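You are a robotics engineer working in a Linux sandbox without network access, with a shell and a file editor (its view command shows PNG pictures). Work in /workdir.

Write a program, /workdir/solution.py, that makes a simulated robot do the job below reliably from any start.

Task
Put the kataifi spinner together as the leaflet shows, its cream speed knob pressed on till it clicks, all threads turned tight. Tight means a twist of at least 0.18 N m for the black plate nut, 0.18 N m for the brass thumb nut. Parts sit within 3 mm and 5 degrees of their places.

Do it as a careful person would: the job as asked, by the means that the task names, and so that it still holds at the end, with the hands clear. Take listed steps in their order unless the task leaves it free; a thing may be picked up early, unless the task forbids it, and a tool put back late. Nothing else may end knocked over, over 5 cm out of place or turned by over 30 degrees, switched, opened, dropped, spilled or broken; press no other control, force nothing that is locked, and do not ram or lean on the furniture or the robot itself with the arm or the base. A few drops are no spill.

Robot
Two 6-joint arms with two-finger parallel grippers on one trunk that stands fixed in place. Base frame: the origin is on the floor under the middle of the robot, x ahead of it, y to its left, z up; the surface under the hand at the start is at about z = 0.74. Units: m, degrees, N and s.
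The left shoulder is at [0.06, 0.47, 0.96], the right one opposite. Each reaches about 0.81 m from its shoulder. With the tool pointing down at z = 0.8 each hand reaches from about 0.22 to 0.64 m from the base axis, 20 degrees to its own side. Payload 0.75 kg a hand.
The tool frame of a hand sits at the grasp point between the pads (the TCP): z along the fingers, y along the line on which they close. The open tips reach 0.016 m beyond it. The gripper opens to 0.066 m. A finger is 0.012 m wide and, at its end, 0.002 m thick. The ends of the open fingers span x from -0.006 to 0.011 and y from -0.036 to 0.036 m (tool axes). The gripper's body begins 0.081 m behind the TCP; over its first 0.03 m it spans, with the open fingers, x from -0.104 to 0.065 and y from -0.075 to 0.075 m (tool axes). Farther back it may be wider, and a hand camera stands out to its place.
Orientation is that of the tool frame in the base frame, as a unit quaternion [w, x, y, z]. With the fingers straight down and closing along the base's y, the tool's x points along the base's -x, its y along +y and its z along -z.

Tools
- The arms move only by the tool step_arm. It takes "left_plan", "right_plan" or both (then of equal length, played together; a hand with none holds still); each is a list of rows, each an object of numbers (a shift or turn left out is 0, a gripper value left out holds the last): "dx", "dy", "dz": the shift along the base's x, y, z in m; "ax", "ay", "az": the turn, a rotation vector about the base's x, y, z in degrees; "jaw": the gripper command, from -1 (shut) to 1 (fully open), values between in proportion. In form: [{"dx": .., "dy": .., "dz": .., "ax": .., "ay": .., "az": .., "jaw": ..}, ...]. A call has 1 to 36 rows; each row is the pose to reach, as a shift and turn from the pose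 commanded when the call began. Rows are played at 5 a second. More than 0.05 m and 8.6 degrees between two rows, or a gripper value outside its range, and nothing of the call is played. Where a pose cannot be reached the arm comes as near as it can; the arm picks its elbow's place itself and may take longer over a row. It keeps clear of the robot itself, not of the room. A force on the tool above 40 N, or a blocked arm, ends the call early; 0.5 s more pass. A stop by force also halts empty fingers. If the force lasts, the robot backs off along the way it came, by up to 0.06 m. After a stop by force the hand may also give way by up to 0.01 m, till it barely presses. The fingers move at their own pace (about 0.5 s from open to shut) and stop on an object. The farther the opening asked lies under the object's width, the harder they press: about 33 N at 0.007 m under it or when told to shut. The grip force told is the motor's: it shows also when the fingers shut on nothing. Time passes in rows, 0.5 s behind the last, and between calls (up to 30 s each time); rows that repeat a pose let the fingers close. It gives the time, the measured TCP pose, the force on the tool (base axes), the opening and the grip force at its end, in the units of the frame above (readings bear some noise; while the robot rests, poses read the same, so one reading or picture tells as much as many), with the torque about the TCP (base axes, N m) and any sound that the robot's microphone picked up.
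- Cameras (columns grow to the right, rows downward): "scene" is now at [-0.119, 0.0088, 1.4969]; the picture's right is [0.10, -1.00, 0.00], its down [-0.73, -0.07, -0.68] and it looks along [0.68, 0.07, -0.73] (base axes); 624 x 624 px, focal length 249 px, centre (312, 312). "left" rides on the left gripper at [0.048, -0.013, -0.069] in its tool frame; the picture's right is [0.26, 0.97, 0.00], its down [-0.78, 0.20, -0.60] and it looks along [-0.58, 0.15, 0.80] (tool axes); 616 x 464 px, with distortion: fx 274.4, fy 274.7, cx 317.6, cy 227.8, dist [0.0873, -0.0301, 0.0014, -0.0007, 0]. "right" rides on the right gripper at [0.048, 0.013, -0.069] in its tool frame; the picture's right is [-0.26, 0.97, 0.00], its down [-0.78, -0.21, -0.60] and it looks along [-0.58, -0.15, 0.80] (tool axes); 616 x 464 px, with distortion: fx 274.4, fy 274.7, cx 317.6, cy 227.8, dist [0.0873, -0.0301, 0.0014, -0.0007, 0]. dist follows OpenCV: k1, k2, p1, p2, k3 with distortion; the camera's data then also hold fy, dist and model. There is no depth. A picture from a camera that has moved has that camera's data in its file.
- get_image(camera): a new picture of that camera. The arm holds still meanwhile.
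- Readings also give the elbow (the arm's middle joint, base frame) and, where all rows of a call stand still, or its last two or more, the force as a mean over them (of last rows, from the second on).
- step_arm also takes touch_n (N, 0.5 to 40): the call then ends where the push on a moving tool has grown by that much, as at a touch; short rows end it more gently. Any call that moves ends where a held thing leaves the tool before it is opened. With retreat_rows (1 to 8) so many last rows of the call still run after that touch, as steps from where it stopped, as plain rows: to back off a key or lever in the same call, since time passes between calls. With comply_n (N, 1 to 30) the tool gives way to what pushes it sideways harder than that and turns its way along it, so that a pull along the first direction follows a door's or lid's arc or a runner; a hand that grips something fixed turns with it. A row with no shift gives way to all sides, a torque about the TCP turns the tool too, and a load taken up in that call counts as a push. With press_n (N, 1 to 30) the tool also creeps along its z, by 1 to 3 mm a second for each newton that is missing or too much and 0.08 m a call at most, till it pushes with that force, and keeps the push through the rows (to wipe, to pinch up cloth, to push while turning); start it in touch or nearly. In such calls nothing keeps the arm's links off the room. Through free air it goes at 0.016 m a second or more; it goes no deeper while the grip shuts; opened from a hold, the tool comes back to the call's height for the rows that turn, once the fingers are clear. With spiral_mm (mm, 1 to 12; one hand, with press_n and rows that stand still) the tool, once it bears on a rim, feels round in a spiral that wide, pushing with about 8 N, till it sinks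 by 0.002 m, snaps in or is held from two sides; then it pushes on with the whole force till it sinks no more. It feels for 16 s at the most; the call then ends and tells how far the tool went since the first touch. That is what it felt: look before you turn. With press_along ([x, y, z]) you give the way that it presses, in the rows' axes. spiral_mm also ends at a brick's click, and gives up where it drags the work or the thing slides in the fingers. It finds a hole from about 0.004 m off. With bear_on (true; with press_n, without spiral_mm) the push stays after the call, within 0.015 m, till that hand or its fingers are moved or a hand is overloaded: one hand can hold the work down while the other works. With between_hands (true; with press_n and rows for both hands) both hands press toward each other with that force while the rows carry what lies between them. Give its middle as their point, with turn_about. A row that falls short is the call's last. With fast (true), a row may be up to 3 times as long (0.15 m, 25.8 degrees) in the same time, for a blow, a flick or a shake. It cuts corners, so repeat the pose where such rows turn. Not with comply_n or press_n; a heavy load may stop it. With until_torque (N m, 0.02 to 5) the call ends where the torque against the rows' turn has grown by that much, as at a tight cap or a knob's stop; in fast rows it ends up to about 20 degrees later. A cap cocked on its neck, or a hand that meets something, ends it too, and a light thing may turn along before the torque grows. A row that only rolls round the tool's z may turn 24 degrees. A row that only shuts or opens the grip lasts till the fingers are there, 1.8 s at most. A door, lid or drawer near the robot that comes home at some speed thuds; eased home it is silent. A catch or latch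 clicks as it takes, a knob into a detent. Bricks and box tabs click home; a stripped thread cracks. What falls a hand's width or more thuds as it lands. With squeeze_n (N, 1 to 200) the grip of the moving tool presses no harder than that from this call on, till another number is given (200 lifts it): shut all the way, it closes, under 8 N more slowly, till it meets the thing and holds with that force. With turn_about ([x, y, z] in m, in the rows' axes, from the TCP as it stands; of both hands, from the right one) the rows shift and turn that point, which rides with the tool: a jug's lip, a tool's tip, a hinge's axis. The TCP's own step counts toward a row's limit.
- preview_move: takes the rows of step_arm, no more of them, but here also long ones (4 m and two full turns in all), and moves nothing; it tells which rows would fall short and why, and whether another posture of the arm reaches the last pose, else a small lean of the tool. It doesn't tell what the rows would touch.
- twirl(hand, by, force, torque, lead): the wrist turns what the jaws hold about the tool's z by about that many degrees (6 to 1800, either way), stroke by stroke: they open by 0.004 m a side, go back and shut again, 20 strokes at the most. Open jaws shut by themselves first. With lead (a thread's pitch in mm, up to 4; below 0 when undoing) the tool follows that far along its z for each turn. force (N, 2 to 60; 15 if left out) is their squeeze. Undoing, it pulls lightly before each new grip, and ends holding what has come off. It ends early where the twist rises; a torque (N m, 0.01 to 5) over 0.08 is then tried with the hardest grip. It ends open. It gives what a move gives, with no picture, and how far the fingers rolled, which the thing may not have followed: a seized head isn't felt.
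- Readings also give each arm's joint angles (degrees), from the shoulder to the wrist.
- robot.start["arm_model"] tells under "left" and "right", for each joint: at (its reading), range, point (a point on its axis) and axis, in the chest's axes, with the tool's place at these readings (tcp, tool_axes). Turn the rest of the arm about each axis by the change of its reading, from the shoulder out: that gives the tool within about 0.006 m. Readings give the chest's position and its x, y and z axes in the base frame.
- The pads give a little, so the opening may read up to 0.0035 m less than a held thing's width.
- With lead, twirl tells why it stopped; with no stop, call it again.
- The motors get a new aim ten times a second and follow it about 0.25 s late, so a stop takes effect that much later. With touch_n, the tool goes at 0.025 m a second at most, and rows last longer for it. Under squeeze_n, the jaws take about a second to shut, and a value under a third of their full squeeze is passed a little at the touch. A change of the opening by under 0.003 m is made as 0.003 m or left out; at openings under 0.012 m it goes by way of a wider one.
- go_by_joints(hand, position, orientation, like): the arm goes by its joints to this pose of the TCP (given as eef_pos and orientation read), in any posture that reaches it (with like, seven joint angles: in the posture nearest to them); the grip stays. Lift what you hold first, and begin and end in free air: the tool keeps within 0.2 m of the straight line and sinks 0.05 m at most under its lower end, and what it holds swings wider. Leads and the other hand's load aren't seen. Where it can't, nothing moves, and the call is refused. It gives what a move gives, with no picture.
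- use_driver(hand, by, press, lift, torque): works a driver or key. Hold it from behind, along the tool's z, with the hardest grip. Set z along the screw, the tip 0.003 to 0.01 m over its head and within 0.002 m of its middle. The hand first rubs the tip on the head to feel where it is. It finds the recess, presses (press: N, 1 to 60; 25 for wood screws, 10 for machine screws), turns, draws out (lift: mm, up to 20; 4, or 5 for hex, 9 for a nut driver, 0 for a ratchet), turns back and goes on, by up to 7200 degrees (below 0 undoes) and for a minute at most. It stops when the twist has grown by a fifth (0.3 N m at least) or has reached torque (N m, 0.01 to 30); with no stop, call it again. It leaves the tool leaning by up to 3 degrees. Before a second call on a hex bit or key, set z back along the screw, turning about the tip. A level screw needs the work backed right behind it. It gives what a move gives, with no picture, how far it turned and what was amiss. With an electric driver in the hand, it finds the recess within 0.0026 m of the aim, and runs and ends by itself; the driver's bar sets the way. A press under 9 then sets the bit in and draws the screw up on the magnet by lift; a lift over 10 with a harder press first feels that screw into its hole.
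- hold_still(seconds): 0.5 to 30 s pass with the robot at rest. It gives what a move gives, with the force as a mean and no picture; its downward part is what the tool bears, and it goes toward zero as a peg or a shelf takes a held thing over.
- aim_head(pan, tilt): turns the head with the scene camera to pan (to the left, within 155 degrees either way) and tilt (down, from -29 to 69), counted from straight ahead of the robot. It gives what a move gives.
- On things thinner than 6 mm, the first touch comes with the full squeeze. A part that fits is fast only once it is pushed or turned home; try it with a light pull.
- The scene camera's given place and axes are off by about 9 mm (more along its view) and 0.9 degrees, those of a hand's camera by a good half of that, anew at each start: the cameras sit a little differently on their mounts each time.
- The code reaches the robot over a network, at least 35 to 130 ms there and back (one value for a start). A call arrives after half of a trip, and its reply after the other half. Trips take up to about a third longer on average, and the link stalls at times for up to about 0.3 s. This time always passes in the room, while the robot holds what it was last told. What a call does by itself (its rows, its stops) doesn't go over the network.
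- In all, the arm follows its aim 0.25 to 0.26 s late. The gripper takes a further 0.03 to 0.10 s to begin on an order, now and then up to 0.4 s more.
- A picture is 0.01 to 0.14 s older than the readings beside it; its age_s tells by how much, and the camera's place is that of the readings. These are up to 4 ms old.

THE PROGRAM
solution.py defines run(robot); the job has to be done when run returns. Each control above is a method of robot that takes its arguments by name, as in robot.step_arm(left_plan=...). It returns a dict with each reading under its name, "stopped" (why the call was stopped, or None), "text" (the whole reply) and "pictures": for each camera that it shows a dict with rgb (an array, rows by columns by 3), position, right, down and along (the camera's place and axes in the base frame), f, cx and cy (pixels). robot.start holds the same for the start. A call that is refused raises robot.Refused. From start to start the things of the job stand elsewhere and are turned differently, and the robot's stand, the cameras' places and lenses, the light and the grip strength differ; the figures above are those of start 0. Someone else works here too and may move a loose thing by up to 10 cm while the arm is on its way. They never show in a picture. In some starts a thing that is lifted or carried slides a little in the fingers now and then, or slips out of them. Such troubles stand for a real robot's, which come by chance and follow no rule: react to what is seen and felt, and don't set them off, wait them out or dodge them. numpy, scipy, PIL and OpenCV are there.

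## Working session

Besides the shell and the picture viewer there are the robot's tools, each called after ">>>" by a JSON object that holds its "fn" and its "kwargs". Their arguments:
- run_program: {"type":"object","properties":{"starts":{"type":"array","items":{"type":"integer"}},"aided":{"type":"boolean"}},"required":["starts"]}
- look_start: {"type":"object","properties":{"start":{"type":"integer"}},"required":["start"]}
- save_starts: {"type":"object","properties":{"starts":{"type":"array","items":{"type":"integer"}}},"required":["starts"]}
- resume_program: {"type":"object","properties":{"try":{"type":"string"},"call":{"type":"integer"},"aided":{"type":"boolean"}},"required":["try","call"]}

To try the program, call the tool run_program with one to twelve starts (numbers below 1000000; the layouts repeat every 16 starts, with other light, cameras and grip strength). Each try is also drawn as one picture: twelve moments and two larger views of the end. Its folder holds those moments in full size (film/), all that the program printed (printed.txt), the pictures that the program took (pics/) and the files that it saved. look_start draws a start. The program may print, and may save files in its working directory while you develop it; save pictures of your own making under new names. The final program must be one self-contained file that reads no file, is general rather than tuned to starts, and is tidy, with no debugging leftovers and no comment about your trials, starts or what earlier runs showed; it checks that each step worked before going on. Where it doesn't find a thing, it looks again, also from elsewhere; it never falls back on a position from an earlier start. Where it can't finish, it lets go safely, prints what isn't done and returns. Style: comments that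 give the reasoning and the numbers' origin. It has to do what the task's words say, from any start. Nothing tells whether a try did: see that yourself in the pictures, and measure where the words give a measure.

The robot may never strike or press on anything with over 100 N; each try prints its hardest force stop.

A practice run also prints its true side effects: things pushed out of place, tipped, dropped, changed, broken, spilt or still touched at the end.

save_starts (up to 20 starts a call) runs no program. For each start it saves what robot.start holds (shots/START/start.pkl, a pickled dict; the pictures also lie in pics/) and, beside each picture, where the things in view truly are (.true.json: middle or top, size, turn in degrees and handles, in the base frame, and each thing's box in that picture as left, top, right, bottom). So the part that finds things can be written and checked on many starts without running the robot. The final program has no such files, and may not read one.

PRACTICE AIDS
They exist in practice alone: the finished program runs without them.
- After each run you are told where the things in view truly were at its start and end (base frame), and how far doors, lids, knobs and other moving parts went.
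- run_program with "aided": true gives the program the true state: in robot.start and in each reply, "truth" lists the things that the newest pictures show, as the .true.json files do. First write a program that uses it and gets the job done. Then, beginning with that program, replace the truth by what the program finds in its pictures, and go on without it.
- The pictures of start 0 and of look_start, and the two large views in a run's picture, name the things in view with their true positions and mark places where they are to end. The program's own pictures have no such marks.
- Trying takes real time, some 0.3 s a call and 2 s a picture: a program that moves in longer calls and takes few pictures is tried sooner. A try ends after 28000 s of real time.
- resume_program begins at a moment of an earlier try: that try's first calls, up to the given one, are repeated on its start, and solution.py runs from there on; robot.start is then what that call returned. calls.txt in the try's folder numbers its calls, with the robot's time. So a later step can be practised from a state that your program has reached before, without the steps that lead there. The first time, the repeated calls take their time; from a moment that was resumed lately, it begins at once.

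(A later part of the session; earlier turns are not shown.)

```bash
cd /workdir; cat src/g_room.py
```

```text
# ----------------------------------------------------------------------------
# Keeping clear of things: the robot does not do that by itself.
# ----------------------------------------------------------------------------

DOWN = np.diag([-1.0, 1.0, -1.0])  # the tool pointing down, its camera toward the robot


def lean_tool(azimuth, lean):
    """The tool leaning toward azimuth, the pads' line level, the camera on the low side."""
    return turn((azimuth + 180) * Z) @ turn(-lean * Y) @ DOWN


@functools.lru_cache(64)
def gripper_skin(hand, opening):
    """Points on the fingers and on the rest of the hand, in the tool's frame."""
    fingers = []
    for side in (-1, 1):
        blade, knuckle = finger_corners(opening, side)
        a, b = np.meshgrid(np.linspace(0, 1, 4), np.linspace(0, 1, 12) ** 1.3)
        for k in (0, 1):
            tip = blade[k] + a.reshape(-1, 1) * (blade[k + 2] - blade[k])
            root = blade[k + 4] + a.reshape(-1, 1) * (blade[k + 6] - blade[k + 4])
            fingers.append(tip + b.reshape(-1, 1) * (root - tip))
        fingers.append(knuckle)
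    # The rail, the camera, the bracket opposite it and the motor, measured in the other hand's pictures.
    camera = drawn_mount(hand)[:3, 3] / MM
    body = Shape().block([-20, -76, -96], [20, 76, -74]).block(camera + [-22, -13, -21], camera + [17, 13, 1])
    body.block([-112, -22, -135], [-35, 22, -92]).drum(42, -235, -85)
    return np.concatenate(fingers), body.skin


def robot_shape():
    """The robot's deck and the arms' feet, with 10 mm to spare, as the robot wants."""
    s = Shape()
    s.skin = np.array([[x, y, z] for x in (-0.3, 0.186) for y in (-0.8, 0.8) for z in (0.6, 0.845)])
    s.solids.append(hull(s.skin))
    for hand in SIDE:
        s.drum(105, 830, 1020, shoulder(hand)[:2] / MM)
    return s


def leaflet_shape(half):
    """The room that the leaning leaflet takes behind its foot, half mm to each side."""
    s = Shape()
    s.skin = np.array([[x, y, z] for x, z in ((0, 0), (105, 310), (260, 310), (260, 0)) for y in (-half, half)]) * MM
    s.solids.append(hull(s.skin))
    return s


LEAFLET_HALF = 205
ROBOT, LEAFLET = robot_shape(), leaflet_shape(LEAFLET_HALF + 15)


class Obstacles:
    """The table and some convex solids, each with the box that bounds it."""

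    def __init__(self, things):
        self.groups = []
        for shape, T in things:
            skin = apply(T, shape.skin)
            self.groups.append((skin.min(0), skin.max(0), placed(shape.solids, T)))

    @property
    def solids(self):
        return [solid for _, _, solids in self.groups for solid in solids]

    def gaps(self, poses, points, enough=0.03):
        """For each pose, how far the points that it carries stay from the table and from each thing."""
        poses = np.reshape(poses, (-1, 4, 4))
        P = (points @ poses[:, :3, :3].transpose(0, 2, 1) + poses[:, None, :3, 3]).reshape(-1, 3)
        gaps = np.full((len(poses), 1 + len(self.groups)), float(enough))
        gaps[:, 0] = np.minimum(P[:, 2].reshape(len(poses), -1).min(1) - TABLE, enough)
        least, most = P.min(0) - enough, P.max(0) + enough
        for k, (low, high, solids) in enumerate(self.groups, 1):
            if (low < most).all() and (high > least).all():
                near = np.flatnonzero(((P > low - enough) & (P < high + enough)).all(1))
                for N, d in solids if len(near) else ():
                    np.minimum.at(gaps[:, k], near // len(points), (P[near] @ N.T - d).max(1))
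        return gaps

    def clearance(self, poses, points, enough=0.03, table=True):
        return self.gaps(poses, points, enough)[:, 0 if table else 1:].min(1)


def within_limits(q, margin=0):
    return ((q > JOINT_LOW + margin) & (q < JOINT_HIGH - margin)).all(-1)


EFFORT = np.array([1.5, 1.5, 1, 0.6, 0.7, 0.6])  # weighs the joints by how long their moves take


def plan_route(arm, goal, obstacles, points, rng):
    """The shortest clear way to goal through postures above its ends, drawn in or not."""
    start = arm.joints
    ends = np.array([arm.forward(start), arm.forward(goal)])
    at_ends = obstacles.gaps(ends, points)

    def spare(postures):
        # Rows cut corners by a centimetre, so 2 cm are kept, but near the ends only what these have.
        poses = np.array([arm.forward(q) for q in postures])
        from_ends = norm(poses[:, None, :3, 3] - ends[:, :3, 3])[..., None]
        return (obstacles.gaps(poses, points) - np.minimum((at_ends - 0.002 + 0.25 * from_ends).min(1), 0.02)).min(1)

    @functools.cache
    def leg_spare(i, j):
        n = int(max(np.abs(nodes[i] - nodes[j]) / [1.5, 1.5, 2.5, 5, 5, 7])) + 2
        return spare(np.linspace(nodes[i], nodes[j], n)).min()

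    nodes = [q + [0, -rise - 12 * tuck, 16 * tuck, 0, 0, 0]
             for q in (start, goal) for rise in (5, 10, 18, 28, 42) for tuck in (0, 1)]
    nodes += [arm.inverse(pose([-back, aside, up]) @ T) for T in ends for up in (0.03, 0.08, 0.16)
              for back, aside in ((0, 0), (0.05, 0), (0.11, 0), (0.03, 0.04), (0.03, -0.04))]
    between = start + rng.random((30, 6)) * (goal - start) + rng.normal([0, -25, 10, 0, 0, 0], 14, (30, 6))
    nodes = np.r_[nodes, between]
    nodes = nodes[((nodes > JOINT_LOW - [0, 15, 10, 5, 8, 5]) & (nodes < JOINT_HIGH + 3)).all(1)]
    nodes = np.r_[[start, goal], nodes[spare(nodes) > 0]]
    for slack in (0, 0.008):
        lengths = norm((nodes[:, None] - nodes) * EFFORT) + 5
        for _ in range(250):
            before, way = dijkstra(lengths, indices=1, return_predecessors=True)[1], [0]
            while way[-1] not in (1, -9999):
                way.append(before[way[-1]])
            if way[-1] != 1:
                break
            blocked = next((leg for leg in zip(way, way[1:]) if leg_spare(*sorted(leg)) < -slack), None)
            if blocked is None:
                return nodes[way[1:]]
            lengths[blocked], lengths[blocked[::-1]] = np.inf, np.inf
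    raise Trouble("found no clear way")


def vantages(eye, target, distances, tilts):
    """Reachable joints from which target shows in the half of the picture that the fingers leave free."""
    toward = shoulder(eye.arm.hand) - target
    azimuth = np.degrees(np.arctan2(toward[1], toward[0]))
    cameras = np.array([pose(target) @ spin((azimuth + a) * Z) @ spin(tilt * Y) @ pose(distance * Z)
                        for distance in distances for tilt in tilts
                        for a in (range(-150, 181, 30) if tilt else [0])])
    rolls = np.array([spin(roll * Z) @ spin(180 * X) @ spin(-17 * X) for roll in range(0, 360, 20)])
    tools = (cameras[:, None] @ rolls).reshape(-1, 4, 4) @ inv(eye.mount)
    q = eye.arm.inverse(tools)
    good = within_limits(q, 4)
    return q[good], tools[good]


# ----------------------------------------------------------------------------
# Choosing a grip. The middle of the table is beyond a hand that points straight
# down, so the hand leans, and must be able to lean alike at both ends of a move.
# ----------------------------------------------------------------------------

# For each kind, in mm: its width between the pads, and the height at which their middle
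# takes it, so that the tips stay 2 mm or more above whatever it stands on. Then the turn
# (degrees) after which it is the same again; for round parts, the step in which turns are tried.
HOLDS = {
    "hub": (44, 10.5, 90),
    "plate": (32.6, 16.5, 90),
    "plate nut": (29.6, 11, 10),
    "sleeve": (22, 46, 10),
    "bar": (40, 10.5, 180),
    "nozzle": (14, 41, 10),
    "hopper": (52, 45, 180),
    "thumb nut": (26.6, 13.5, 10),
    "lid": (14, 20.5, 180),
    "knob": (31.4, 12.5, 10),
    "rack": (48, 28, 360),
}
LEANS = range(-65, 71, 5)
LOADS = {"plate": 1.2, "bar": 0.65, "rack": 0.5}  # kg, as judged by the arm's sag; the rest is light


@functools.lru_cache
def grips(kind):
    """The tool's possible poses in a part's frame, and what each costs."""
    _, height, period = HOLDS[kind]
    leans, best, depth = LEANS, 10, 7
    if kind == "nozzle":  # taken lying and put upright, so that the lean is shared between both ends
        leans, best, depth = [k * lean for k in (-1, 1) for lean in range(40, 131, 5)], 60, 3.7
    if kind == "sleeve":  # which lies, if it has fallen
        leans = range(-130, 131, 5)
    # The pads' middle lies 2.8 mm beside the TCP, and their tips 16 mm beyond it.
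    pads = pose(np.array([-2.8, 0, depth - 16]) * MM)
    azimuths = {90: range(0, 90, 10), 360: (0, 180)}.get(period, [0])
    poses = [pose(height * MM * Z, lean_tool(azimuth, lean)) @ pads for lean in leans for azimuth in azimuths]
    costs = [((abs(lean) - best) / 30) ** 2 + (lean < 0) for lean in leans for _ in azimuths]
    return np.array(poses), np.array(costs)


def strain(q, load=0, slack=0):
    """What a posture costs: near a straight elbow or wrist, small moves come out coarse."""
    cost = 3 * ramp(q[..., 2], 55, 30) ** 2 + 2 * ramp(q[..., 4], 35, 15) ** 2
    cost += 2 * ramp(np.minimum(q - JOINT_LOW, JOINT_HIGH - q)[..., [0, 1, 3, 5]].min(-1), 25, 0) ** 2
    cost += 8 * np.maximum(shoulder_torque(q, load) / 2 - 9, 0) ** 2  # it stalls at 20 N m
    return np.where(within_limits(q, -slack), cost, np.inf)


class Berth:
    """A place of a part, with its poses that are all alike there. The part comes straight
    down from rise above it, at entry it meets the peg or the hole that guides it, and it
    stands proud of its place until it is turned or pressed home."""

    def __init__(self, kind, T, entry, rise=0, seat=None, proud=0):
        self.kind, self.pose, self.entry, self.seat, self.proud = kind, T, entry, seat, proud
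        self.rise = rise or entry + 0.016 + (0 if entry else 0.014)
        turns = np.arange(0, 360, HOLDS[kind][2])
        self.costs = np.zeros(len(turns))
        if abs(T[2, 2]) < 0.7:  # beside a wall, a lying part can be taken from a little to one side
            turns = np.add.outer([0, 180], [0, -9, 9, -18, 18]).ravel()
            self.costs = np.tile([0, 0.5, 0.5, 1.5, 1.5], 2)
        self.poses = np.array([T @ spin(a * Z) for a in turns])
        # An upright nozzle is let go of, and taken, with its head a little above its seat.
        least = 4 * MM if kind == "nozzle" and entry else 0
        self.moves = np.array([pose(h * Z) for h in np.linspace(least, self.rise, 2 + int(self.rise / 0.02))])


class Reach:
    """What it costs a hand to be at some berths with each grip. Reach is reckoned at
    once; clearance, which takes longer, only for those that look best."""

    def __init__(self, hand, berths, poses, obstacles, plays, slack=0):
        # With slack, the joints may go that many degrees farther, and a part be let go a little sooner.
        self.hand, self.obstacles, self.plays, self.early = hand, obstacles, plays, slack * MM / 2
        self.berths = [berth for berth in berths for _ in berth.poses]
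        self.places = np.concatenate([berth.poses for berth in berths])
        self.tools = self.places[:, None] @ poses
        self.cost = np.concatenate([
            strain(hand.arm.inverse(berth.moves[:, None, None] @ berth.poses[:, None] @ poses),
                   LOADS.get(berth.kind, 0), slack).max(0) + berth.costs[:, None] for berth in berths])
        self.cost[self.tools[..., 2, 2] > 0.01] = np.inf
        self.opening = np.zeros(self.cost.shape)

    def check(self, i, k):
        """Adds the cost of tight room, and finds how far the jaws can open there."""
        berth, best = self.berths[i], (np.inf, FULL_OPENING)
        tools = raised(berth.moves @ self.tools[i, k], self.early)
        for extra, play in enumerate(self.plays):
            opening = min((HOLDS[berth.kind][0] + play) * MM, FULL_OPENING)
            fingers, body = gripper_skin(self.hand.name, opening)
            room = self.obstacles.clearance(tools, body, 0.015).min()
            if room < 4 * MM:
                break
            gap = self.obstacles.clearance(tools, fingers, 0.005, table=False).min()
            # A fingertip may come to rest on the table, for the arm gives way.
            if gap > 1 * MM and apply(tools[0], fingers)[:, 2].min() > TABLE - 1 * MM:
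                best = min(best, (3 * ramp(room, 0.015, 0.004) ** 2 + 2 * ramp(gap, 0.005, 0.001) + extra, opening))
        self.cost[i, k] += best[0]
        self.opening[i, k] = best[1]


def cheapest(reaches, costs, limit=np.inf):
    """The least total cost of one grip at all the reaches, the grip, and the place at each."""
    while True:
        total = costs + sum(reach.cost.min(0) for reach in reaches)
        k = total.argmin()
        if not total[k] < limit:
            return np.inf, None, None
        places = [reach.cost[:, k].argmin() for reach in reaches]
        unchecked = [(reach, i) for reach, i in zip(reaches, places) if not reach.opening[i, k]]
        if not unchecked:
            return total[k], k, places
        unchecked[0][0].check(unchecked[0][1], k)
```

```bash
cd /workdir; cat src/a_math.py src/b_arm.py
```

```text
import collections
import contextlib
import functools

import cv2
import numpy as np
from scipy.linalg import block_diag
from scipy.sparse.csgraph import dijkstra
from scipy.spatial import ConvexHull
from scipy.spatial.transform import Rotation

cv2.setNumThreads(1)

# ----------------------------------------------------------------------------
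# Poses. Lengths are in metres and angles in degrees; a pose is a 4 x 4 matrix.
# ----------------------------------------------------------------------------

MM = 0.001
X, Y, Z = np.eye(3)


def unit(v):
    return v / (np.linalg.norm(v, axis=-1, keepdims=True) + 1e-15)


def norm(v):
    return np.linalg.norm(v, axis=-1)


def turn(vector):
    """The rotation matrix of a rotation vector."""
    return cv2.Rodrigues(np.radians(np.asarray(vector, float)))[0]


def turn_vector(R):
    return Rotation.from_matrix(R).as_rotvec(degrees=True)


def pose(p=(0, 0, 0), R=np.eye(3)):
    T = np.eye(4)
    T[:3, :3], T[:3, 3] = R, p
    return T


def spin(vector):
    return pose(R=turn(vector))


def nudge(x):
    """The pose of a small change: a shift and a rotation vector in radians."""
    return pose(x[:3], turn(np.degrees(x[3:])))


def change(T):
    """The inverse of nudge."""
    return np.r_[T[:3, 3], np.radians(turn_vector(T[:3, :3]))]


def inv(T):
    return pose(-T[:3, :3].T @ T[:3, 3], T[:3, :3].T)


def apply(T, points):
    return np.asarray(points) @ T[:3, :3].T + T[:3, 3]


def raised(T, height):
    return pose(height * Z) @ T


def flat(x, y, z, yaw=0.0):
    return pose([x, y, z], turn(yaw * Z))


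def yaw_of(T):
    return np.degrees(np.arctan2(T[1, 0], T[0, 0]))


def angle(u, v):
    return np.degrees(np.arccos(np.clip(unit(u) @ unit(v), -1, 1)))


def wrap(a, period=360):
    return (a + period / 2) % period - period / 2


def sigmoid(x):
    return 1 / (1 + np.exp(-np.clip(x, -30, 30)))


# ----------------------------------------------------------------------------
# The arms. The link lengths are those of robot.start["arm_model"]. The six
# joints here are: waist, shoulder, elbow, forearm roll, wrist pitch, hand roll.
# ----------------------------------------------------------------------------

SIDE = {"left": 1, "right": -1}
UPPER_ARM = np.array([0.06, 0, 0.3])
FOREARM = 0.3
HAND = 0.1998
FULL_OPENING = 0.066

# The joints' ranges, less room for the reading errors. The elbow stays bent and
# the wrist pitched, because a straight joint loses a direction of movement.
JOINT_LOW = np.array([-100, -70, 32, -160, 16, -163])
JOINT_HIGH = np.array([100, 65, 160, 160, 116, 163])

# A joint starts to move once its command leads it by FRICTION degrees, and it
# hangs SAG degrees under its command for each N m of weight that it bears.
FRICTION = np.array([0.25, 0.6, 0.55, 0.15, 0.15, 0.15])
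SAG = np.array([0, 0.115, 0.125, 0.3, 0.3, 0])


def shoulder(hand):
    return np.array([0.06, 0.47 * SIDE[hand], 0.96])


def chain(hand, q):
    """A point on each joint's axis, the axes, and the tool's pose."""
    R, axes = np.eye(3), []
    for k, (a, axis) in enumerate(zip(q, (Z, Y, Y, Z, Y, Z))):
        axes.append(R @ axis)
        R = R @ turn(a * axis)
        if k == 1:
            elbow = shoulder(hand) + R @ UPPER_ARM
    wrist = elbow + FOREARM * axes[3]
    points = [shoulder(hand)] * 2 + [elbow] + [wrist] * 3
    return np.array(points), np.array(axes), pose(wrist + HAND * R[:, 2], R)


def forward(hand, q):
    return chain(hand, q)[2]


def jacobian(hand, q):
    """The tool's shift (m) and turn (radians) for one degree of each joint."""
    points, axes, T = chain(hand, q)
    return np.radians(np.r_[np.cross(axes, T[:3, 3] - points).T, axes.T])


def inverse(hand, T):
    """The joints for one tool pose or a stack of them; NaN where out of reach."""
    w = T[..., :3, 3] - HAND * T[..., :3, 2] - shoulder(hand)
    upper, crook = norm(UPPER_ARM), np.arctan2(UPPER_ARM[0], UPPER_ARM[2])
    with np.errstate(invalid="ignore"):
        bend = np.arccos((norm(w) ** 2 - upper**2 - FOREARM**2) / (2 * upper * FOREARM))
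    waist = np.arctan2(w[..., 1], w[..., 0])
    pitch = np.arctan2(norm(w[..., :2]), w[..., 2])
    pitch -= np.arctan2(FOREARM * np.sin(bend), upper + FOREARM * np.cos(bend))
    c, s, cp, sp = np.cos(waist), np.sin(waist), np.cos(pitch + bend), np.sin(pitch + bend)
    rows = [[c * cp, s * cp, -sp], [-s, c, 0 * c], [c * sp, s * sp, cp]]
    M = np.stack([np.stack(r, -1) for r in rows], -2) @ T[..., :3, :3]
    wrist = [np.arctan2(M[..., 1, 2], M[..., 0, 2]), np.arccos(np.clip(M[..., 2, 2], -1, 1)),
             np.arctan2(M[..., 2, 1], -M[..., 2, 0])]
    return np.degrees(np.stack([waist, pitch - crook, bend + crook] + wrist, -1))


def weight_torques(hand, q, load):
    """The torques on the joints of the links' weight and of a load; the masses (kg) are estimates."""
    points, axes, T = chain(hand, q)
    _, base, elbow, wrist = points[:4]
    masses = [(0.8, base + 0.7 * (elbow - base), 2), (0.87, elbow + 0.55 * (wrist - elbow), 3),
              (1.1, wrist + 0.09 * T[:3, 2], 5), (load, T[:3, 3], 5)]
    torques = np.zeros((4, 6))
    for torque, (mass, centre, n) in zip(torques, masses):
        torque[:n] = (np.cross(centre - points[:n], -9.81 * mass * Z) * axes[:n]).sum(1)
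    return torques[:3].sum(0), torques[3]


def shoulder_torque(q, load):
    """The same sum for the shoulder alone, for many postures at once."""
    pitch, bend, roll, wrist = np.moveaxis(np.radians(q[..., 1:5]), -1, 0)
    upper = UPPER_ARM[2] * np.sin(pitch) + UPPER_ARM[0] * np.cos(pitch)
    fore = np.sin(pitch + bend)
    hand = fore * np.cos(wrist) + np.cos(pitch + bend) * np.sin(wrist) * np.cos(roll)
    return 9.81 * ((2.53 + load) * upper + (1.58 + load) * FOREARM * fore + (0.099 + load * HAND) * hand)


class Trouble(Exception):
    """A step did not work as planned."""


class Arm:
    """Moves one arm. Its methods speak of true joints: the readings plus the offsets."""

    def __init__(self, link, hand):
        self.link, self.hand = link, hand
        self.offsets = np.zeros(6)
        self.root = np.eye(4)  # how the whole arm stands off its drawn place
        self.edges = np.array([-FRICTION, FRICTION])  # the lead needed to go down, up
        self.command = None  # the commanded pose, where it is known
        self.load = 0
        self.signs = np.array([-SIDE[hand], 1, 1, -SIDE[hand], 1, -SIDE[hand]])

    def reading(self, name):
        return self.link.readings[f"{self.hand}_{name}"]

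    def read_joints(self, T=None):
        """The joint readings, refined by the tool's pose, which is told more finely."""
        q = self.signs * np.array(self.reading("joint angles"))[[0, 1, 3, 4, 5, 6]]
        if T is None:
            R = Rotation.from_quat(np.roll(self.reading("orientation"), -1)).as_matrix()
            T = pose(self.reading("eef_pos"), R)
        F = forward(self.hand, q)
        miss = np.r_[T[:3, 3] - F[:3, 3], np.radians(turn_vector(T[:3, :3] @ F[:3, :3].T))]
        weight = 1 / np.repeat([0.05 * MM, np.radians(0.035)], 3)
        J = jacobian(self.hand, q) * weight[:, None]
        return q + np.linalg.solve(J.T @ J + np.eye(6) / 0.05**2, J.T @ (miss * weight))

    @property
    def joints(self):
        return self.read_joints() + self.offsets

    @property
    def tool(self):
        return self.forward(self.joints)

    @property
    def opening(self):
        return self.reading("opening")

    def forward(self, q):
        return self.root @ forward(self.hand, q)

    def inverse(self, T):
        return inverse(self.hand, inv(self.root) @ T)

    def aim_for(self, q, way):
        """The joint command that brings the arm to q, coming from q - way."""
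        share = np.clip(way / 0.06, -1, 1) / 2 + 0.5
        lead = self.edges[0] * (1 - share) + self.edges[1] * share
        own, carried = (SAG * torque for torque in weight_torques(self.hand, q, self.load))
        lead += 0.45 * np.abs(carried) * (2 * share - 1)  # a load adds to the friction, too
        return q - self.offsets - own - carried + lead

    def send(self, aim):
        """One short move by go_by_joints, which is absolute and steadier than rows."""
        T = forward(self.hand, aim)
        quaternion = np.roll(Rotation.from_matrix(T[:3, :3]).as_quat(), 1)
        reply = self.link.call("go_by_joints", hand=self.hand, position=T[:3, 3].tolist(),
                               orientation=quaternion.tolist(),
                               like=np.insert(aim * self.signs, 2, 0).tolist())
        self.command = None if reply["stopped"] else T
        return reply

    def step(self, q, learn=True):
        """A short move to q. In free air, what it misses by corrects the next one."""
        way = q - self.joints
        reply = self.send(self.aim_for(q, way))
        if learn:
            miss = np.clip(q - self.joints, -0.5, 0.5) * (np.abs(way) > 0.04)
            self.edges += miss * np.where([way < 0, way > 0], 0.55, 0.15)
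        return reply

    def play(self, aims, **options):
        """Plays joint commands as rows of step_arm; tells why it was stopped, if it was."""
        if self.command is None:
            self.send(self.aim_for(self.joints, np.zeros(6)))
        poses = [forward(self.hand, aim) for aim in aims]
        while poses:
            start = self.command
            if start is None:
                return "the arm did not come to rest"
            turns = [turn_vector(T[:3, :3] @ start[:3, :3].T) for T in poses[:36]]
            # A rotation vector is unique only under half a turn.
            n = next((k for k, t in enumerate(turns) if norm(t) > 150), len(turns))
            rows = [dict(zip(("dx", "dy", "dz", "ax", "ay", "az"), np.r_[(T - start)[:3, 3], t].tolist()))
                    for T, t in zip(poses[:n], turns)]
            reply = self.link.call("step_arm", **{f"{self.hand}_plan": rows}, **options)
            self.command, poses = poses[n - 1], poses[n:]
            if reply["stopped"] or "out of reach" in reply["text"]:
                self.command = None
                return reply["stopped"] or "a pose was out of reach"
        return None

    def follow(self, path, pace=1.0, **options):
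        """Goes through the true joints in path, at this share of the rows' top speed."""
        here, aims = self.joints, []
        last = forward(self.hand, self.aim_for(here, np.zeros(6)))
        for q in path:
            n = int(np.ceil(max(np.abs(q - here).max() / 10 / max(pace, 1), 1)))
            while True:
                leg = [self.aim_for(here + (q - here) * k / n, (q - here) / n) for k in range(1, n + 1)]
                poses = [last] + [forward(self.hand, aim) for aim in leg]
                # A row may be 50 mm and 8.6 degrees long; the first also takes up the friction.
                size = max(max(norm((B - A)[:3, 3]) / 0.04, norm(turn_vector(B[:3, :3] @ A[:3, :3].T)) / 7.5)
                           for A, B in zip(poses, poses[1:]))
                if size <= pace or n > 200:
                    break
                n = max(n + 1, int(n * min(size / pace, 2)))
            aims, here, last = aims + leg, q, poses[-1]
        if self.command is not None:
            first = forward(self.hand, aims[0])
            gap = change(inv(self.command) @ first)
            if max(norm(gap[:3]) / 0.049, np.degrees(norm(gap[3:])) / 8.5) > (3 if pace > 1 else 1):
                self.command = None
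        return self.play(aims, **options, **({"fast": True} if pace > 1 else {}))

    def slide(self, T, pace=0.35):
        """Takes the tool along a straight line to T, to within about a millimetre."""
        here = self.tool
        way = change(inv(here) @ T)
        n = int(max(norm(way[:3]) / 0.012, np.degrees(norm(way[3:])) / 6)) + 1
        path = self.inverse(np.array([here @ nudge(way * k / n) for k in range(1, n + 1)]))
        if np.isnan(path).any():
            raise Trouble("a place is out of reach")
        stopped = self.follow(path, pace) if n > 1 else self.step(path[-1])["stopped"]
        if stopped:
            raise Trouble(stopped)

    def descend(self, T, sideways, points=np.zeros((1, 3))):
        """Comes down on T in short steps, each of which corrects the next, until the points (in
        the tool's frame) are less than sideways off. The joints' friction is the same only
        while they keep their direction, so after a miss it starts anew from above."""
        for attempt in range(5):
            if attempt or not 0.008 < (self.tool - T)[2, 3] < 0.018:
                self.slide(raised(T, 0.014))
            for height in (9 * MM, 6 * MM, 3 * MM, 0):
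                if (self.tool - T)[2, 3] > height + 1 * MM:
                    self.slide(raised(T, height))
            if norm((apply(self.tool, points) - apply(T, points))[:, :2]).max() < sideways * (1 + 0.2 * attempt):
                return

    def downward(self):
        """The direction in the readings' axes in which the tool truly goes straight down."""
        T = forward(self.hand, self.read_joints())
        moved = [self.forward(inverse(self.hand, pose(MM * axis) @ T) + self.offsets) for axis in (X, Y, Z)]
        return unit(np.linalg.solve((np.array(moved) - self.tool)[:, :3, 3].T, -Z)).tolist()

    def press(self, force, way=0, **options):
        """Creeps straight down, by way at least if nothing stops it, until it pushes with this force."""
        self.command = None
        # It creeps about 3 mm in a row's time, and the first rows only take up the joints' friction.
        plan = {f"{self.hand}_plan": [{}] * min(int(way / 0.003) + 6, 36)}
        return self.link.call("step_arm", **plan, press_n=force, press_along=self.downward(), **options)

    def set_opening(self, width, **options):
        jaw = float(np.clip(2 * width / FULL_OPENING - 1, -1, 1))
        if self.link.call("step_arm", **{f"{self.hand}_plan": [{"jaw": jaw}]}, **options)["stopped"]:
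            self.command = None


class Link:
    """The robot, with the newest readings and all that the microphone has heard."""

    def __init__(self, robot):
        self.robot, self.readings, self.heard = robot, robot.start, []

    def call(self, name, **arguments):
        try:
            reply = getattr(self.robot, name)(**arguments)
        except self.robot.Refused as refusal:
            raise Trouble(f"{name} was refused: {refusal}") from None
        if "left_eef_pos" in reply:
            self.readings = reply
            self.heard += str(reply.get("heard", "")).replace(",", " ").split()
        return reply
```

```bash
cd /workdir; cat src/c_shapes.py src/f_parts.py
```

```text
# ----------------------------------------------------------------------------
# Shapes. All sizes here are in mm and were measured in the cameras' pictures.
# A part's frame has its origin under its middle, z up and x along its length.
# ----------------------------------------------------------------------------

TABLE = 0.74


def hull(points):
    """A convex solid, as the normals and offsets of its faces."""
    faces = np.unique(ConvexHull(points).equations.round(9), axis=0)
    return faces[:, :-1], -faces[:, -1]


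def placed(solids, T):
    return [(N @ T[:3, :3].T, d + N @ T[:3, :3].T @ T[:3, 3]) for N, d in solids]


def crosses(eye, points, solids, shrink=0.0):
    """Which of the sight lines from eye to the points pass through a solid."""
    hit = np.zeros(len(points), bool)
    for N, d in solids:
        a, b = N @ eye - d + shrink, points @ N.T - d + shrink
        with np.errstate(all="ignore"):
            t = a / (a - b)
        enter = np.where((a > 0) & (b < a), t, 0).max(1)
        leave = np.where((b > 0) & (b > a), t, 1).min(1)
        hit |= (enter < leave) & ~((a > 0) & (b > 0)).any(1)
    return hit


class Shape:
    """A thing's edges, to be found in pictures, and the convex solids that it fills.

    An edge point has a tangent, the normals of the two faces that meet there, the
    radius by which it is rounded, and the colour of what lies inside it.
    """

    def __init__(self, colour=""):
        self.colour = colour
        self.edges, self.colours = np.zeros((0, 13)), np.zeros(0, str)
        self.solids, self.skin = [], np.zeros((0, 3))

    def edge(self, points, tangent, a, b, radius=0, colour=None):
        one = np.ones((len(points), 1))
        rows = np.c_[points * MM, one * tangent, one * a, one * b, one[:, 0] * radius * MM]
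        self.edges = np.r_[self.edges, rows]
        self.colours = np.r_[self.colours, [self.colour if colour is None else colour] * len(points)]
        return self

    def line(self, p, q, a, b, radius=0, colour=None, n=None):
        p, q = np.array(p, float), np.array(q, float)
        n = n or int(np.clip(np.sqrt(norm(q - p) * 2), 2, 26))
        share = (np.arange(n) + 0.5) / n
        radius = np.interp(share, [0, 1], np.broadcast_to(radius, 2))
        return self.edge(p + share[:, None] * (q - p), unit(q - p), a, b, radius, colour)

    def block(self, low, high, radius=0):
        """The solid of a box, without edges."""
        low, high = np.array(low) * MM, np.array(high) * MM
        N = np.r_[np.eye(3), -np.eye(3)]
        if radius:
            N = np.r_[N, [unit(np.roll([a * u, b * (3 - u), 0], k))
                          for k in range(3) for a in (-1, 1) for b in (-1, 1) for u in (1, 2)]]
        half = (high - low) / 2 - radius * MM
        self.solids.append((N, N @ (low + high) / 2 + np.abs(N) @ half + radius * MM))
        axes = [np.linspace(a, b, 2 + int((b - a) / 0.016)) for a, b in zip(low, high)]
        grid = np.stack(np.meshgrid(*axes), -1).reshape(-1, 3)
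        self.skin = np.r_[self.skin, grid[((grid == low) | (grid == high)).any(1)]]
        return self

    def box(self, low, high, radius=0, foot=False):
        """A box with its edges. Those at its foot lie in shadow and are mostly left out."""
        middle, half = np.add(low, high) / 2, np.subtract(high, low) / 2 - radius
        for k in range(3):
            along = np.eye(3)[k] * max(half[k] - 1, 0.5)
            for a in (np.eye(3)[k - 1], -np.eye(3)[k - 1]):
                for b in (np.eye(3)[k - 2], -np.eye(3)[k - 2]):
                    if foot or a[2] + b[2] >= 0:
                        centre = middle + (a + b) * half
                        self.line(centre - along, centre + along, a, b, radius)
        return self.block(low, high, radius)

    def rim(self, radius, z, at=(0, 0), up=1, rounding=0, colour=None):
        u = circle(int(np.clip(6 * np.sqrt(radius), 12, 60)))
        points = u * (radius - rounding) + [*at, z - up * rounding]
        return self.edge(points, np.cross(Z, u), up * Z, u, rounding, colour)

    def flank(self, radius, z0, z1, at=(0, 0), colour=None):
        """The outline of a cylinder, or of a cone if radius is a pair."""
        for a, b in ((X, Y), (Y, -X), (-X, -Y), (-Y, X)):
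            self.line([*at, z0], [*at, z1], a, b, radius, colour)
        return self

    def drum(self, radius, z0, z1, at=(0, 0)):
        """The solid of a cylinder, without edges."""
        u = circle(16)
        self.solids.append((np.r_[u, [Z, -Z]], np.r_[u @ [*at, 0] + 0.985 * radius, z1, -z0] * MM))
        u = circle(int(np.clip(radius / 2, 6, 40)))
        for z in np.linspace(z0, z1, 2 + int((z1 - z0) / 16)):
            self.skin = np.r_[self.skin, (u * radius + [*at, z]) * MM]
        return self

    def hole(self, radius, z, at=(0, 0), colour="hole"):
        u = circle(12)
        return self.edge(u * radius + [*at, z], np.cross(Z, u), Z, Z - 0.01 * u, 0, colour)

    def square_hole(self, side, z, colour="hole"):
        for u in (X, Y, -X, -Y):
            middle, v = z * Z + u * side / 2, np.cross(Z, u) * side * 0.38
            self.line(middle - v, middle + v, Z, Z - 0.01 * u, 0, colour, n=6)
        return self

    @property
    def middle(self):
        return (self.skin.min(0) + self.skin.max(0)) / 2

    def outline(self, eye):
        """Seen from eye: each edge's point, tangent, outward side, whether it shows at
        all, and whether it is a border of the thing rather than a crease in it."""
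        P, T, A, B = (self.edges[:, k:k + 3] for k in (0, 3, 6, 9))
        radius, view = self.edges[:, 12:], eye - P
        facing_a, facing_b = (A * view).sum(1), (B * view).sum(1)
        across = view - T * (view * T).sum(1, keepdims=True)
        out = np.cross(T, unit(across))
        is_hole = (A * B).sum(1, keepdims=True) > 0.9
        out *= np.sign((out * np.where(is_hole, B - A, A + B)).sum(1, keepdims=True) + 1e-12)
        sine = np.minimum(radius / (norm(across)[:, None] + 1e-9), 0.99)
        points = P + radius * (out * np.sqrt(1 - sine**2) + unit(across) * sine)
        border = facing_a * facing_b < 0
        crease = (radius[:, 0] == 0) & (facing_a > 0) & (facing_b > 0)
        return points, T, out, border | crease, border


def circle(n):
    t = (np.arange(n) + 0.5) * 2 * np.pi / n
    return np.c_[np.cos(t), np.sin(t), 0 * t]


BASE_TOP, POST_TOP, SPINDLE_TOP = 50, 151, 97.6
POSTS = (-140, 140)
SHAFT, SHAFT_TOP = (125, -72), 66
NOZZLE_HOLES = (-86, -61, -36, 36, 61, 86)
RACK_HOLES, RACK_TOP = (-90, -54, -18, 18, 54, 90), 38
NOZZLE_NECK = 34.2


def base_box():
    return Shape("teal").box([-159.5, -104.65, 0], [159.5, 104.65, BASE_TOP], 6)


def base_shape():
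    s = base_box()
    for x in POSTS:
        s.flank(3.8, POST_TOP - 45, POST_TOP - 3, (x, 0), "").drum(4, BASE_TOP, POST_TOP, (x, 0))
        s.rim(3.8, POST_TOP, (x, 0), rounding=1.2, colour="")
    s.flank(3.8, 87, SPINDLE_TOP - 2, colour="").rim(3.8, SPINDLE_TOP, rounding=1.2, colour="")
    return s.block([-5, -5, BASE_TOP], [5, 5, 85.4]).drum(4, 85, SPINDLE_TOP)


def rack_shape():
    s = Shape("rack").box([-115, -24, 0], [115, 24, RACK_TOP])
    for x in RACK_HOLES:
        s.hole(4.1, RACK_TOP, (x, 0))
    return s


def round_shape(colour, radius, height, top=0, foot=0):
    """A cylinder whose upper and lower rims are rounded by top and foot."""
    s = Shape(colour).rim(radius, height, rounding=top).rim(radius, 0, up=-1, rounding=foot)
    return s.flank(radius, foot, height - top).drum(radius, 0, height)


def plate_shape():
    s = round_shape("copper", 105, 6).square_hole(10.8, 22)
    return s.rim(16.3, 22, rounding=2, colour="").flank(16.3, 8, 20, colour="").drum(16.3, 6, 22)


def sleeve_shape():
    return Shape().rim(11, 62, colour="steel").hole(4.45, 62).flank(10.9, 5, 62).drum(11, 0, 62)


def nozzle_shape():
    s = Shape("brass").rim(7.1, 48, rounding=3.5).rim(7.1, 34.2, up=-1).flank(7.1, 34.2, 44.5)
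    s.flank(3.75, 12, 33).flank((1.15, 3.75), 0, 12).rim(1.2, 0, up=-1, rounding=0.7)
    return s.drum(7, 34, 48).drum(3.7, 9, 34).drum(2, 0, 9)


def bar_shape():
    s = Shape("steel").box([-155, -20, 0], [155, 20, 10])
    for x in POSTS + NOZZLE_HOLES:
        s.hole(4.4 if x in POSTS else 4.0, 10, (x, 0))
    return s


def hopper_shape():
    s = Shape("white").block([-155, -26, 0], [155, 26, 14])
    for k in (-1, 1):
        s.block([-100, 24 * k - 2, 14], [100, 24 * k + 2, 56]).block([98 * k - 2, -26, 14], [98 * k + 2, 26, 56])
        s.line([-99, 26 * k, 56], [99, 26 * k, 56], Z, k * Y).line([100 * k, -25, 56], [100 * k, 25, 56], Z, k * X)
        s.line([-94, 22 * k, 56], [94, 22 * k, 56], Z, -k * Y).line([96 * k, -20, 56], [96 * k, 20, 56], Z, -k * X)
        s.hole(4.4, 14, (140 * k, 0)).line([155 * k, -25, 14], [155 * k, 25, 14], Z, k * X)
        for y in (-26, 26):
            s.line([102 * k, y, 14], [154 * k, y, 14], Z, np.sign(y) * Y)
    for x in NOZZLE_HOLES:
        s.hole(8.8, 14, (x, 0))
    return s


def lid_shape():
    s = Shape("teal").box([-100, -26, 6.3], [100, 26, 10]).block([-95, -21, 0], [95, 21, 6])
    s.colour = ""
    for k in (-1, 1):  # the handle's ends are all that tells, in the hand, how far the lid has slid lengthwise
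        s.line([21 * k, -5, 10], [21 * k, 5, 10], Z, k * X, n=10)
    return s.box([-21, -7, 10], [21, 7, 28], 2)


BASE_BOX = base_box()
SHAPES = {
    "base": base_shape(),
    "rack": rack_shape(),
    "hub": round_shape("black", 22, 14).square_hole(10.8, 14, ""),
    "plate": plate_shape(),
    "plate nut": round_shape("black", 14.8, 17.7, 4.3, 2),
    "sleeve": sleeve_shape(),
    "bar": bar_shape(),
    "nozzle": nozzle_shape(),
    "hopper": hopper_shape(),
    "thumb nut": round_shape("brass", 13.3, 23.2, 3.8, 2.1),
    "lid": lid_shape(),
    "knob": round_shape("cream", 15.7, 20, 4.3, 2.2),
}


def finger_corners(opening, side):
    """The corners of a finger's blade and of its knuckle, in the tool's frame."""
    blade = [[x, y, 16] for x in (-2.1, 7.7) for y in (0, 2.5)]
    blade += [[x, y, -45] for x, inner in ((-24, 5.5), (20.5, 9)) for y in (inner, 29)]
    profile = ((17, 12, -33), (29, 15, -50), (35, 15, -64), (35, 15, -80), (-35, 6, -80), (-24, 6, -45))
    knuckle = [[x, y, z] for x, inner, z in profile for y in (inner, 34)]
    return [(np.array(c) * MM + opening / 2 * Y) * [1, side, 1] for c in (blade, knuckle)]


def finger_solids(opening):
    return [hull(c) for side in (-1, 1) for c in finger_corners(opening, side)]



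# ----------------------------------------------------------------------------
# Finding the parts. Pictures are laid over one another as a plan of the table,
# in which a part's colour and outline suggest places; its edges then confirm them.
# ----------------------------------------------------------------------------

CELL = 2.5 * MM
LYING_NOZZLE = pose([-0.024, 0, 0.0022], turn(82 * Y))  # it rests on its tip and its head's rim
LYING_SLEEVE = pose([-0.031, 0, 0.011], turn(90 * Y))

# For each kind: the colour and the height (mm) of what shows from above, its pose at
# rest, and the turns (degrees) at which that looks different.
RESTS = {
    "rack": [("rack", 38, np.eye(4), range(0, 180, 3))],
    "plate": [("copper", 6, np.eye(4), [0])],
    "bar": [("steel", 10, np.eye(4), range(0, 180, 3))],
    "hopper": [("grey", 18, np.eye(4), range(0, 180, 3))],
    "lid": [("teal", 10, np.eye(4), range(0, 180, 4))],
    "hub": [("black", 12, np.eye(4), [0])],
    "plate nut": [("black", 13, np.eye(4), [0])],
    "knob": [("cream", 18, np.eye(4), [0])],
    "sleeve": [("steel", 62, np.eye(4), [0]), ("steel", 18, LYING_SLEEVE, range(0, 180, 10))],
    "thumb nut": [("brass", 14, np.eye(4), [0])],
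    "nozzle": [("brass", 6, LYING_NOZZLE, range(0, 360, 12))],
}
COUNTS = {"sleeve": 2, "thumb nut": 2, "nozzle": 6}
# The score that a find needs: pale and thin things score low, and much else is as grey as a sleeve.
SURE = {"hopper": 0.22, "nozzle": 0.24, "sleeve": 0.4}


class Part:
    def __init__(self, kind, T):
        self.kind, self.shape, self.pose = kind, SHAPES[kind], T
        self.berth = None  # where it was put
        self.fast = False  # whether it is seen home, and tight if it has to be
        self.home = None  # where it has to go back to

    @property
    def fitted(self):
        return self.berth is not None and self.berth.seat is not None

    @property
    def middle(self):
        return apply(self.pose, self.shape.middle)

    @property
    def top(self):
        return apply(self.pose, self.shape.skin[:, 2].max() * Z)

    @property
    def solids(self):
        return placed(self.shape.solids, self.pose)


def resting_spread(part, shift, rotation):
    """A part's covariance from deviations along and about the room's axes."""
    carry = carry_over(inv(part.pose) @ pose(part.middle))
    return carry @ spread_of(shift, rotation) @ carry.T


def levelled(T, rest):
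    """The pose rest, shifted and turned on its level surface so as to come nearest to T."""
    return pose([*T[:2, 3], rest[2, 3]], turn(yaw_of(T @ inv(rest)) * Z) @ rest[:3, :3])


def sharpness(view, points, camera=None):
    """How well a view, or one like it from this camera, shows the points from above."""
    camera = view.camera if camera is None else camera
    U = apply(inv(camera), points)
    steepness = np.maximum(camera[2, 3] - points[..., 2], 0) / norm(U)
    return steepness**4 / norm(U) ** 2 * view.free(view.pixels(U)) * (norm(U[..., :2]) < 1.5 * U[..., 2])


def plan_view(views, colour, xs, ys, z):
    """How like this colour each cell at height z is, and whether any view shows it."""
    cells = np.stack(np.meshgrid(xs, ys, [z], indexing="ij"), -1)[:, :, 0]
    total, weights = np.zeros((2, len(xs), len(ys)), np.float32)
    for view in views:
        weight, pixels = sharpness(view, cells), view.pixels(apply(inv(view.camera), cells))
        total += weight * view.likeness(colour, view.sample(view.image, pixels))
        weights += weight
    return total / (weights + 1e-6), (weights > 0.2).astype(np.float32)


def colour_at(views, colour, point, half):
    """How like this colour a level square around point is."""
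    xs, ys = (c + np.linspace(-half, half, 7) for c in point[:2])
    return plan_view(views, colour, xs, ys, point[2])[0].mean()


def square_turn(part, view):
    """The turn of a part's square hole: the direction that most of the edges there share."""
    u = np.stack(np.meshgrid(*[np.linspace(-9, 9, 61) * MM] * 2, [0]), -1)[:, :, 0]
    patch = view.sample(view.image, view.pixels(apply(inv(view.camera), u + part.top))).sum(-1)
    slope = np.gradient(patch, axis=1) + 1j * np.gradient(patch, axis=0)
    return np.degrees(np.angle((slope**4 / (np.abs(slope) ** 2 + 1e-6))[norm(u) < 9 * MM].sum())) / 4


def suggestions(kind, views, low, high, floor):
    """Where a part of this kind may rest on a surface at height floor, with a score each."""
    xs, ys = (np.arange(a, b, CELL) for a, b in zip(low, high))
    found = []
    for colour, level, rest, yaws in RESTS[kind]:
        likeness, seen = plan_view(views, colour, xs, ys, floor + level * MM)
        n = int(norm(apply(rest, SHAPES[kind].skin)[:, :2]).max() / CELL) + 5
        below = np.stack(np.meshgrid(*[np.arange(-n, n + 1) * CELL] * 2, [-0.01], indexing="ij"), -1)
        outline = crosses(50 * Z, below.reshape(-1, 3), placed(SHAPES[kind].solids, rest))
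        outline = outline.reshape(2 * n + 1, -1).astype(np.float32)
        best, best_yaw = np.zeros((2, *seen.shape))
        # What is out of sight counts for a third, so that a part can be half hidden.
        likeness = likeness * seen + 0.33 * (1 - seen)
        for yaw in yaws:
            inside = cv2.warpAffine(outline, cv2.getRotationMatrix2D((n, n), yaw, 1), outline.shape)
            around = cv2.dilate(inside, cv2.getStructuringElement(cv2.MORPH_ELLIPSE, (7, 7))) - inside
            score = cv2.filter2D(likeness, -1, inside / inside.sum() - around / around.sum())
            best_yaw, best = np.where(score > best, yaw, best_yaw), np.maximum(score, best)
        cells = np.stack(np.meshgrid(xs, ys, indexing="ij"), -1)
        for _ in range(COUNTS.get(kind, 1) + 8):
            i, j = np.unravel_index(best.argmax(), best.shape)
            if best[i, j] > 0.25:
                found.append((best[i, j], Part(kind, flat(xs[i], ys[j], floor, best_yaw[i, j]) @ rest)))
            along, across = np.moveaxis(np.abs((cells - cells[i, j]) @ turn(best_yaw[i, j] * Z)[:2, :2]), -1, 0)
            best[(along < max(0.8 * n * CELL, 0.02)) & (across < 0.02)] = 0
    return found


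def fit_part(part, views, hiding, shift=4, rotation=5, least=0.1):
    """Fits a resting part to the views that show it best; None if none is worth least."""
    def worth(view):
        points = apply(part.pose, part.shape.edges[::3, :3])
        U = apply(inv(view.camera), points + 0.002 * Z)
        shown = view.free(view.pixels(U)) & (U[:, 2] > 0.02) & ~crosses(view.camera[:3, 3], points, hiding, 2 * MM)
        ray = view.camera[:3, 3] - part.middle
        return shown.mean() ** 2 * ray[2] / norm(ray) ** 2

    ranked = sorted(((worth(view), view) for view in views), key=lambda pair: -pair[0])[:3]
    views = [view for value, view in ranked if value > max(0.35 * ranked[0][0], least)]
    if not views:
        return None
    pixel = norm(views[0].camera[:3, 3] - part.middle) / views[0].K[0, 0]
    reach = np.clip(2 * shift * MM / pixel, 4, 30)
    reaches = np.geomspace(reach, 2, 3 + int(reach / 6)).round()
    spread = resting_spread(part, [shift, shift, 0.8], [0.3, 0.3, rotation])
    return Fit(part.pose, spread, [(part.shape, view, view.camera, hiding) for view in views], reaches)


def overlap(a, b):
    """Whether two parts would have to share their room."""
    if a.kind == b.kind and norm(a.middle - b.middle) < 7 * MM:
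        return True
    return any(((apply(p.pose, np.r_[p.shape.skin, [p.shape.middle]]) @ N.T - d).max(1) < -2 * MM).any()
               for p, q in ((a, b), (b, a)) for N, d in q.solids)


def find_parts(kind, count, views, known, low, high, floor=TABLE):
    """Up to count parts of a kind that the views show, other than the known ones."""
    hiding = [solid for part in known for solid in part.solids]
    scored = []
    for score, part in suggestions(kind, views, low, high, floor):
        if any(overlap(part, other) for other in known):
            continue
        trials = [part]
        if kind == "nozzle":  # its two ends are alike in the coarse plan
            trials.append(Part(kind, pose(part.middle) @ spin(180 * Z) @ pose(-part.middle) @ part.pose))
        fits = [fit for fit in (fit_part(trial, views, hiding, 8 if kind == "hopper" else 4) for trial in trials) if fit]
        if fits:
            fit = max(fits, key=lambda f: f.share)
            part.pose, part.score = fit.pose, (score, fit.share)
            scored.append((score * fit.share, part))
    found = []
    for score, part in sorted(scored, key=lambda pair: -pair[0]):
        if score > SURE.get(kind, 0.3) and len(found) < count and not any(overlap(part, other) for other in found):
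            found.append(part)
    return found
```

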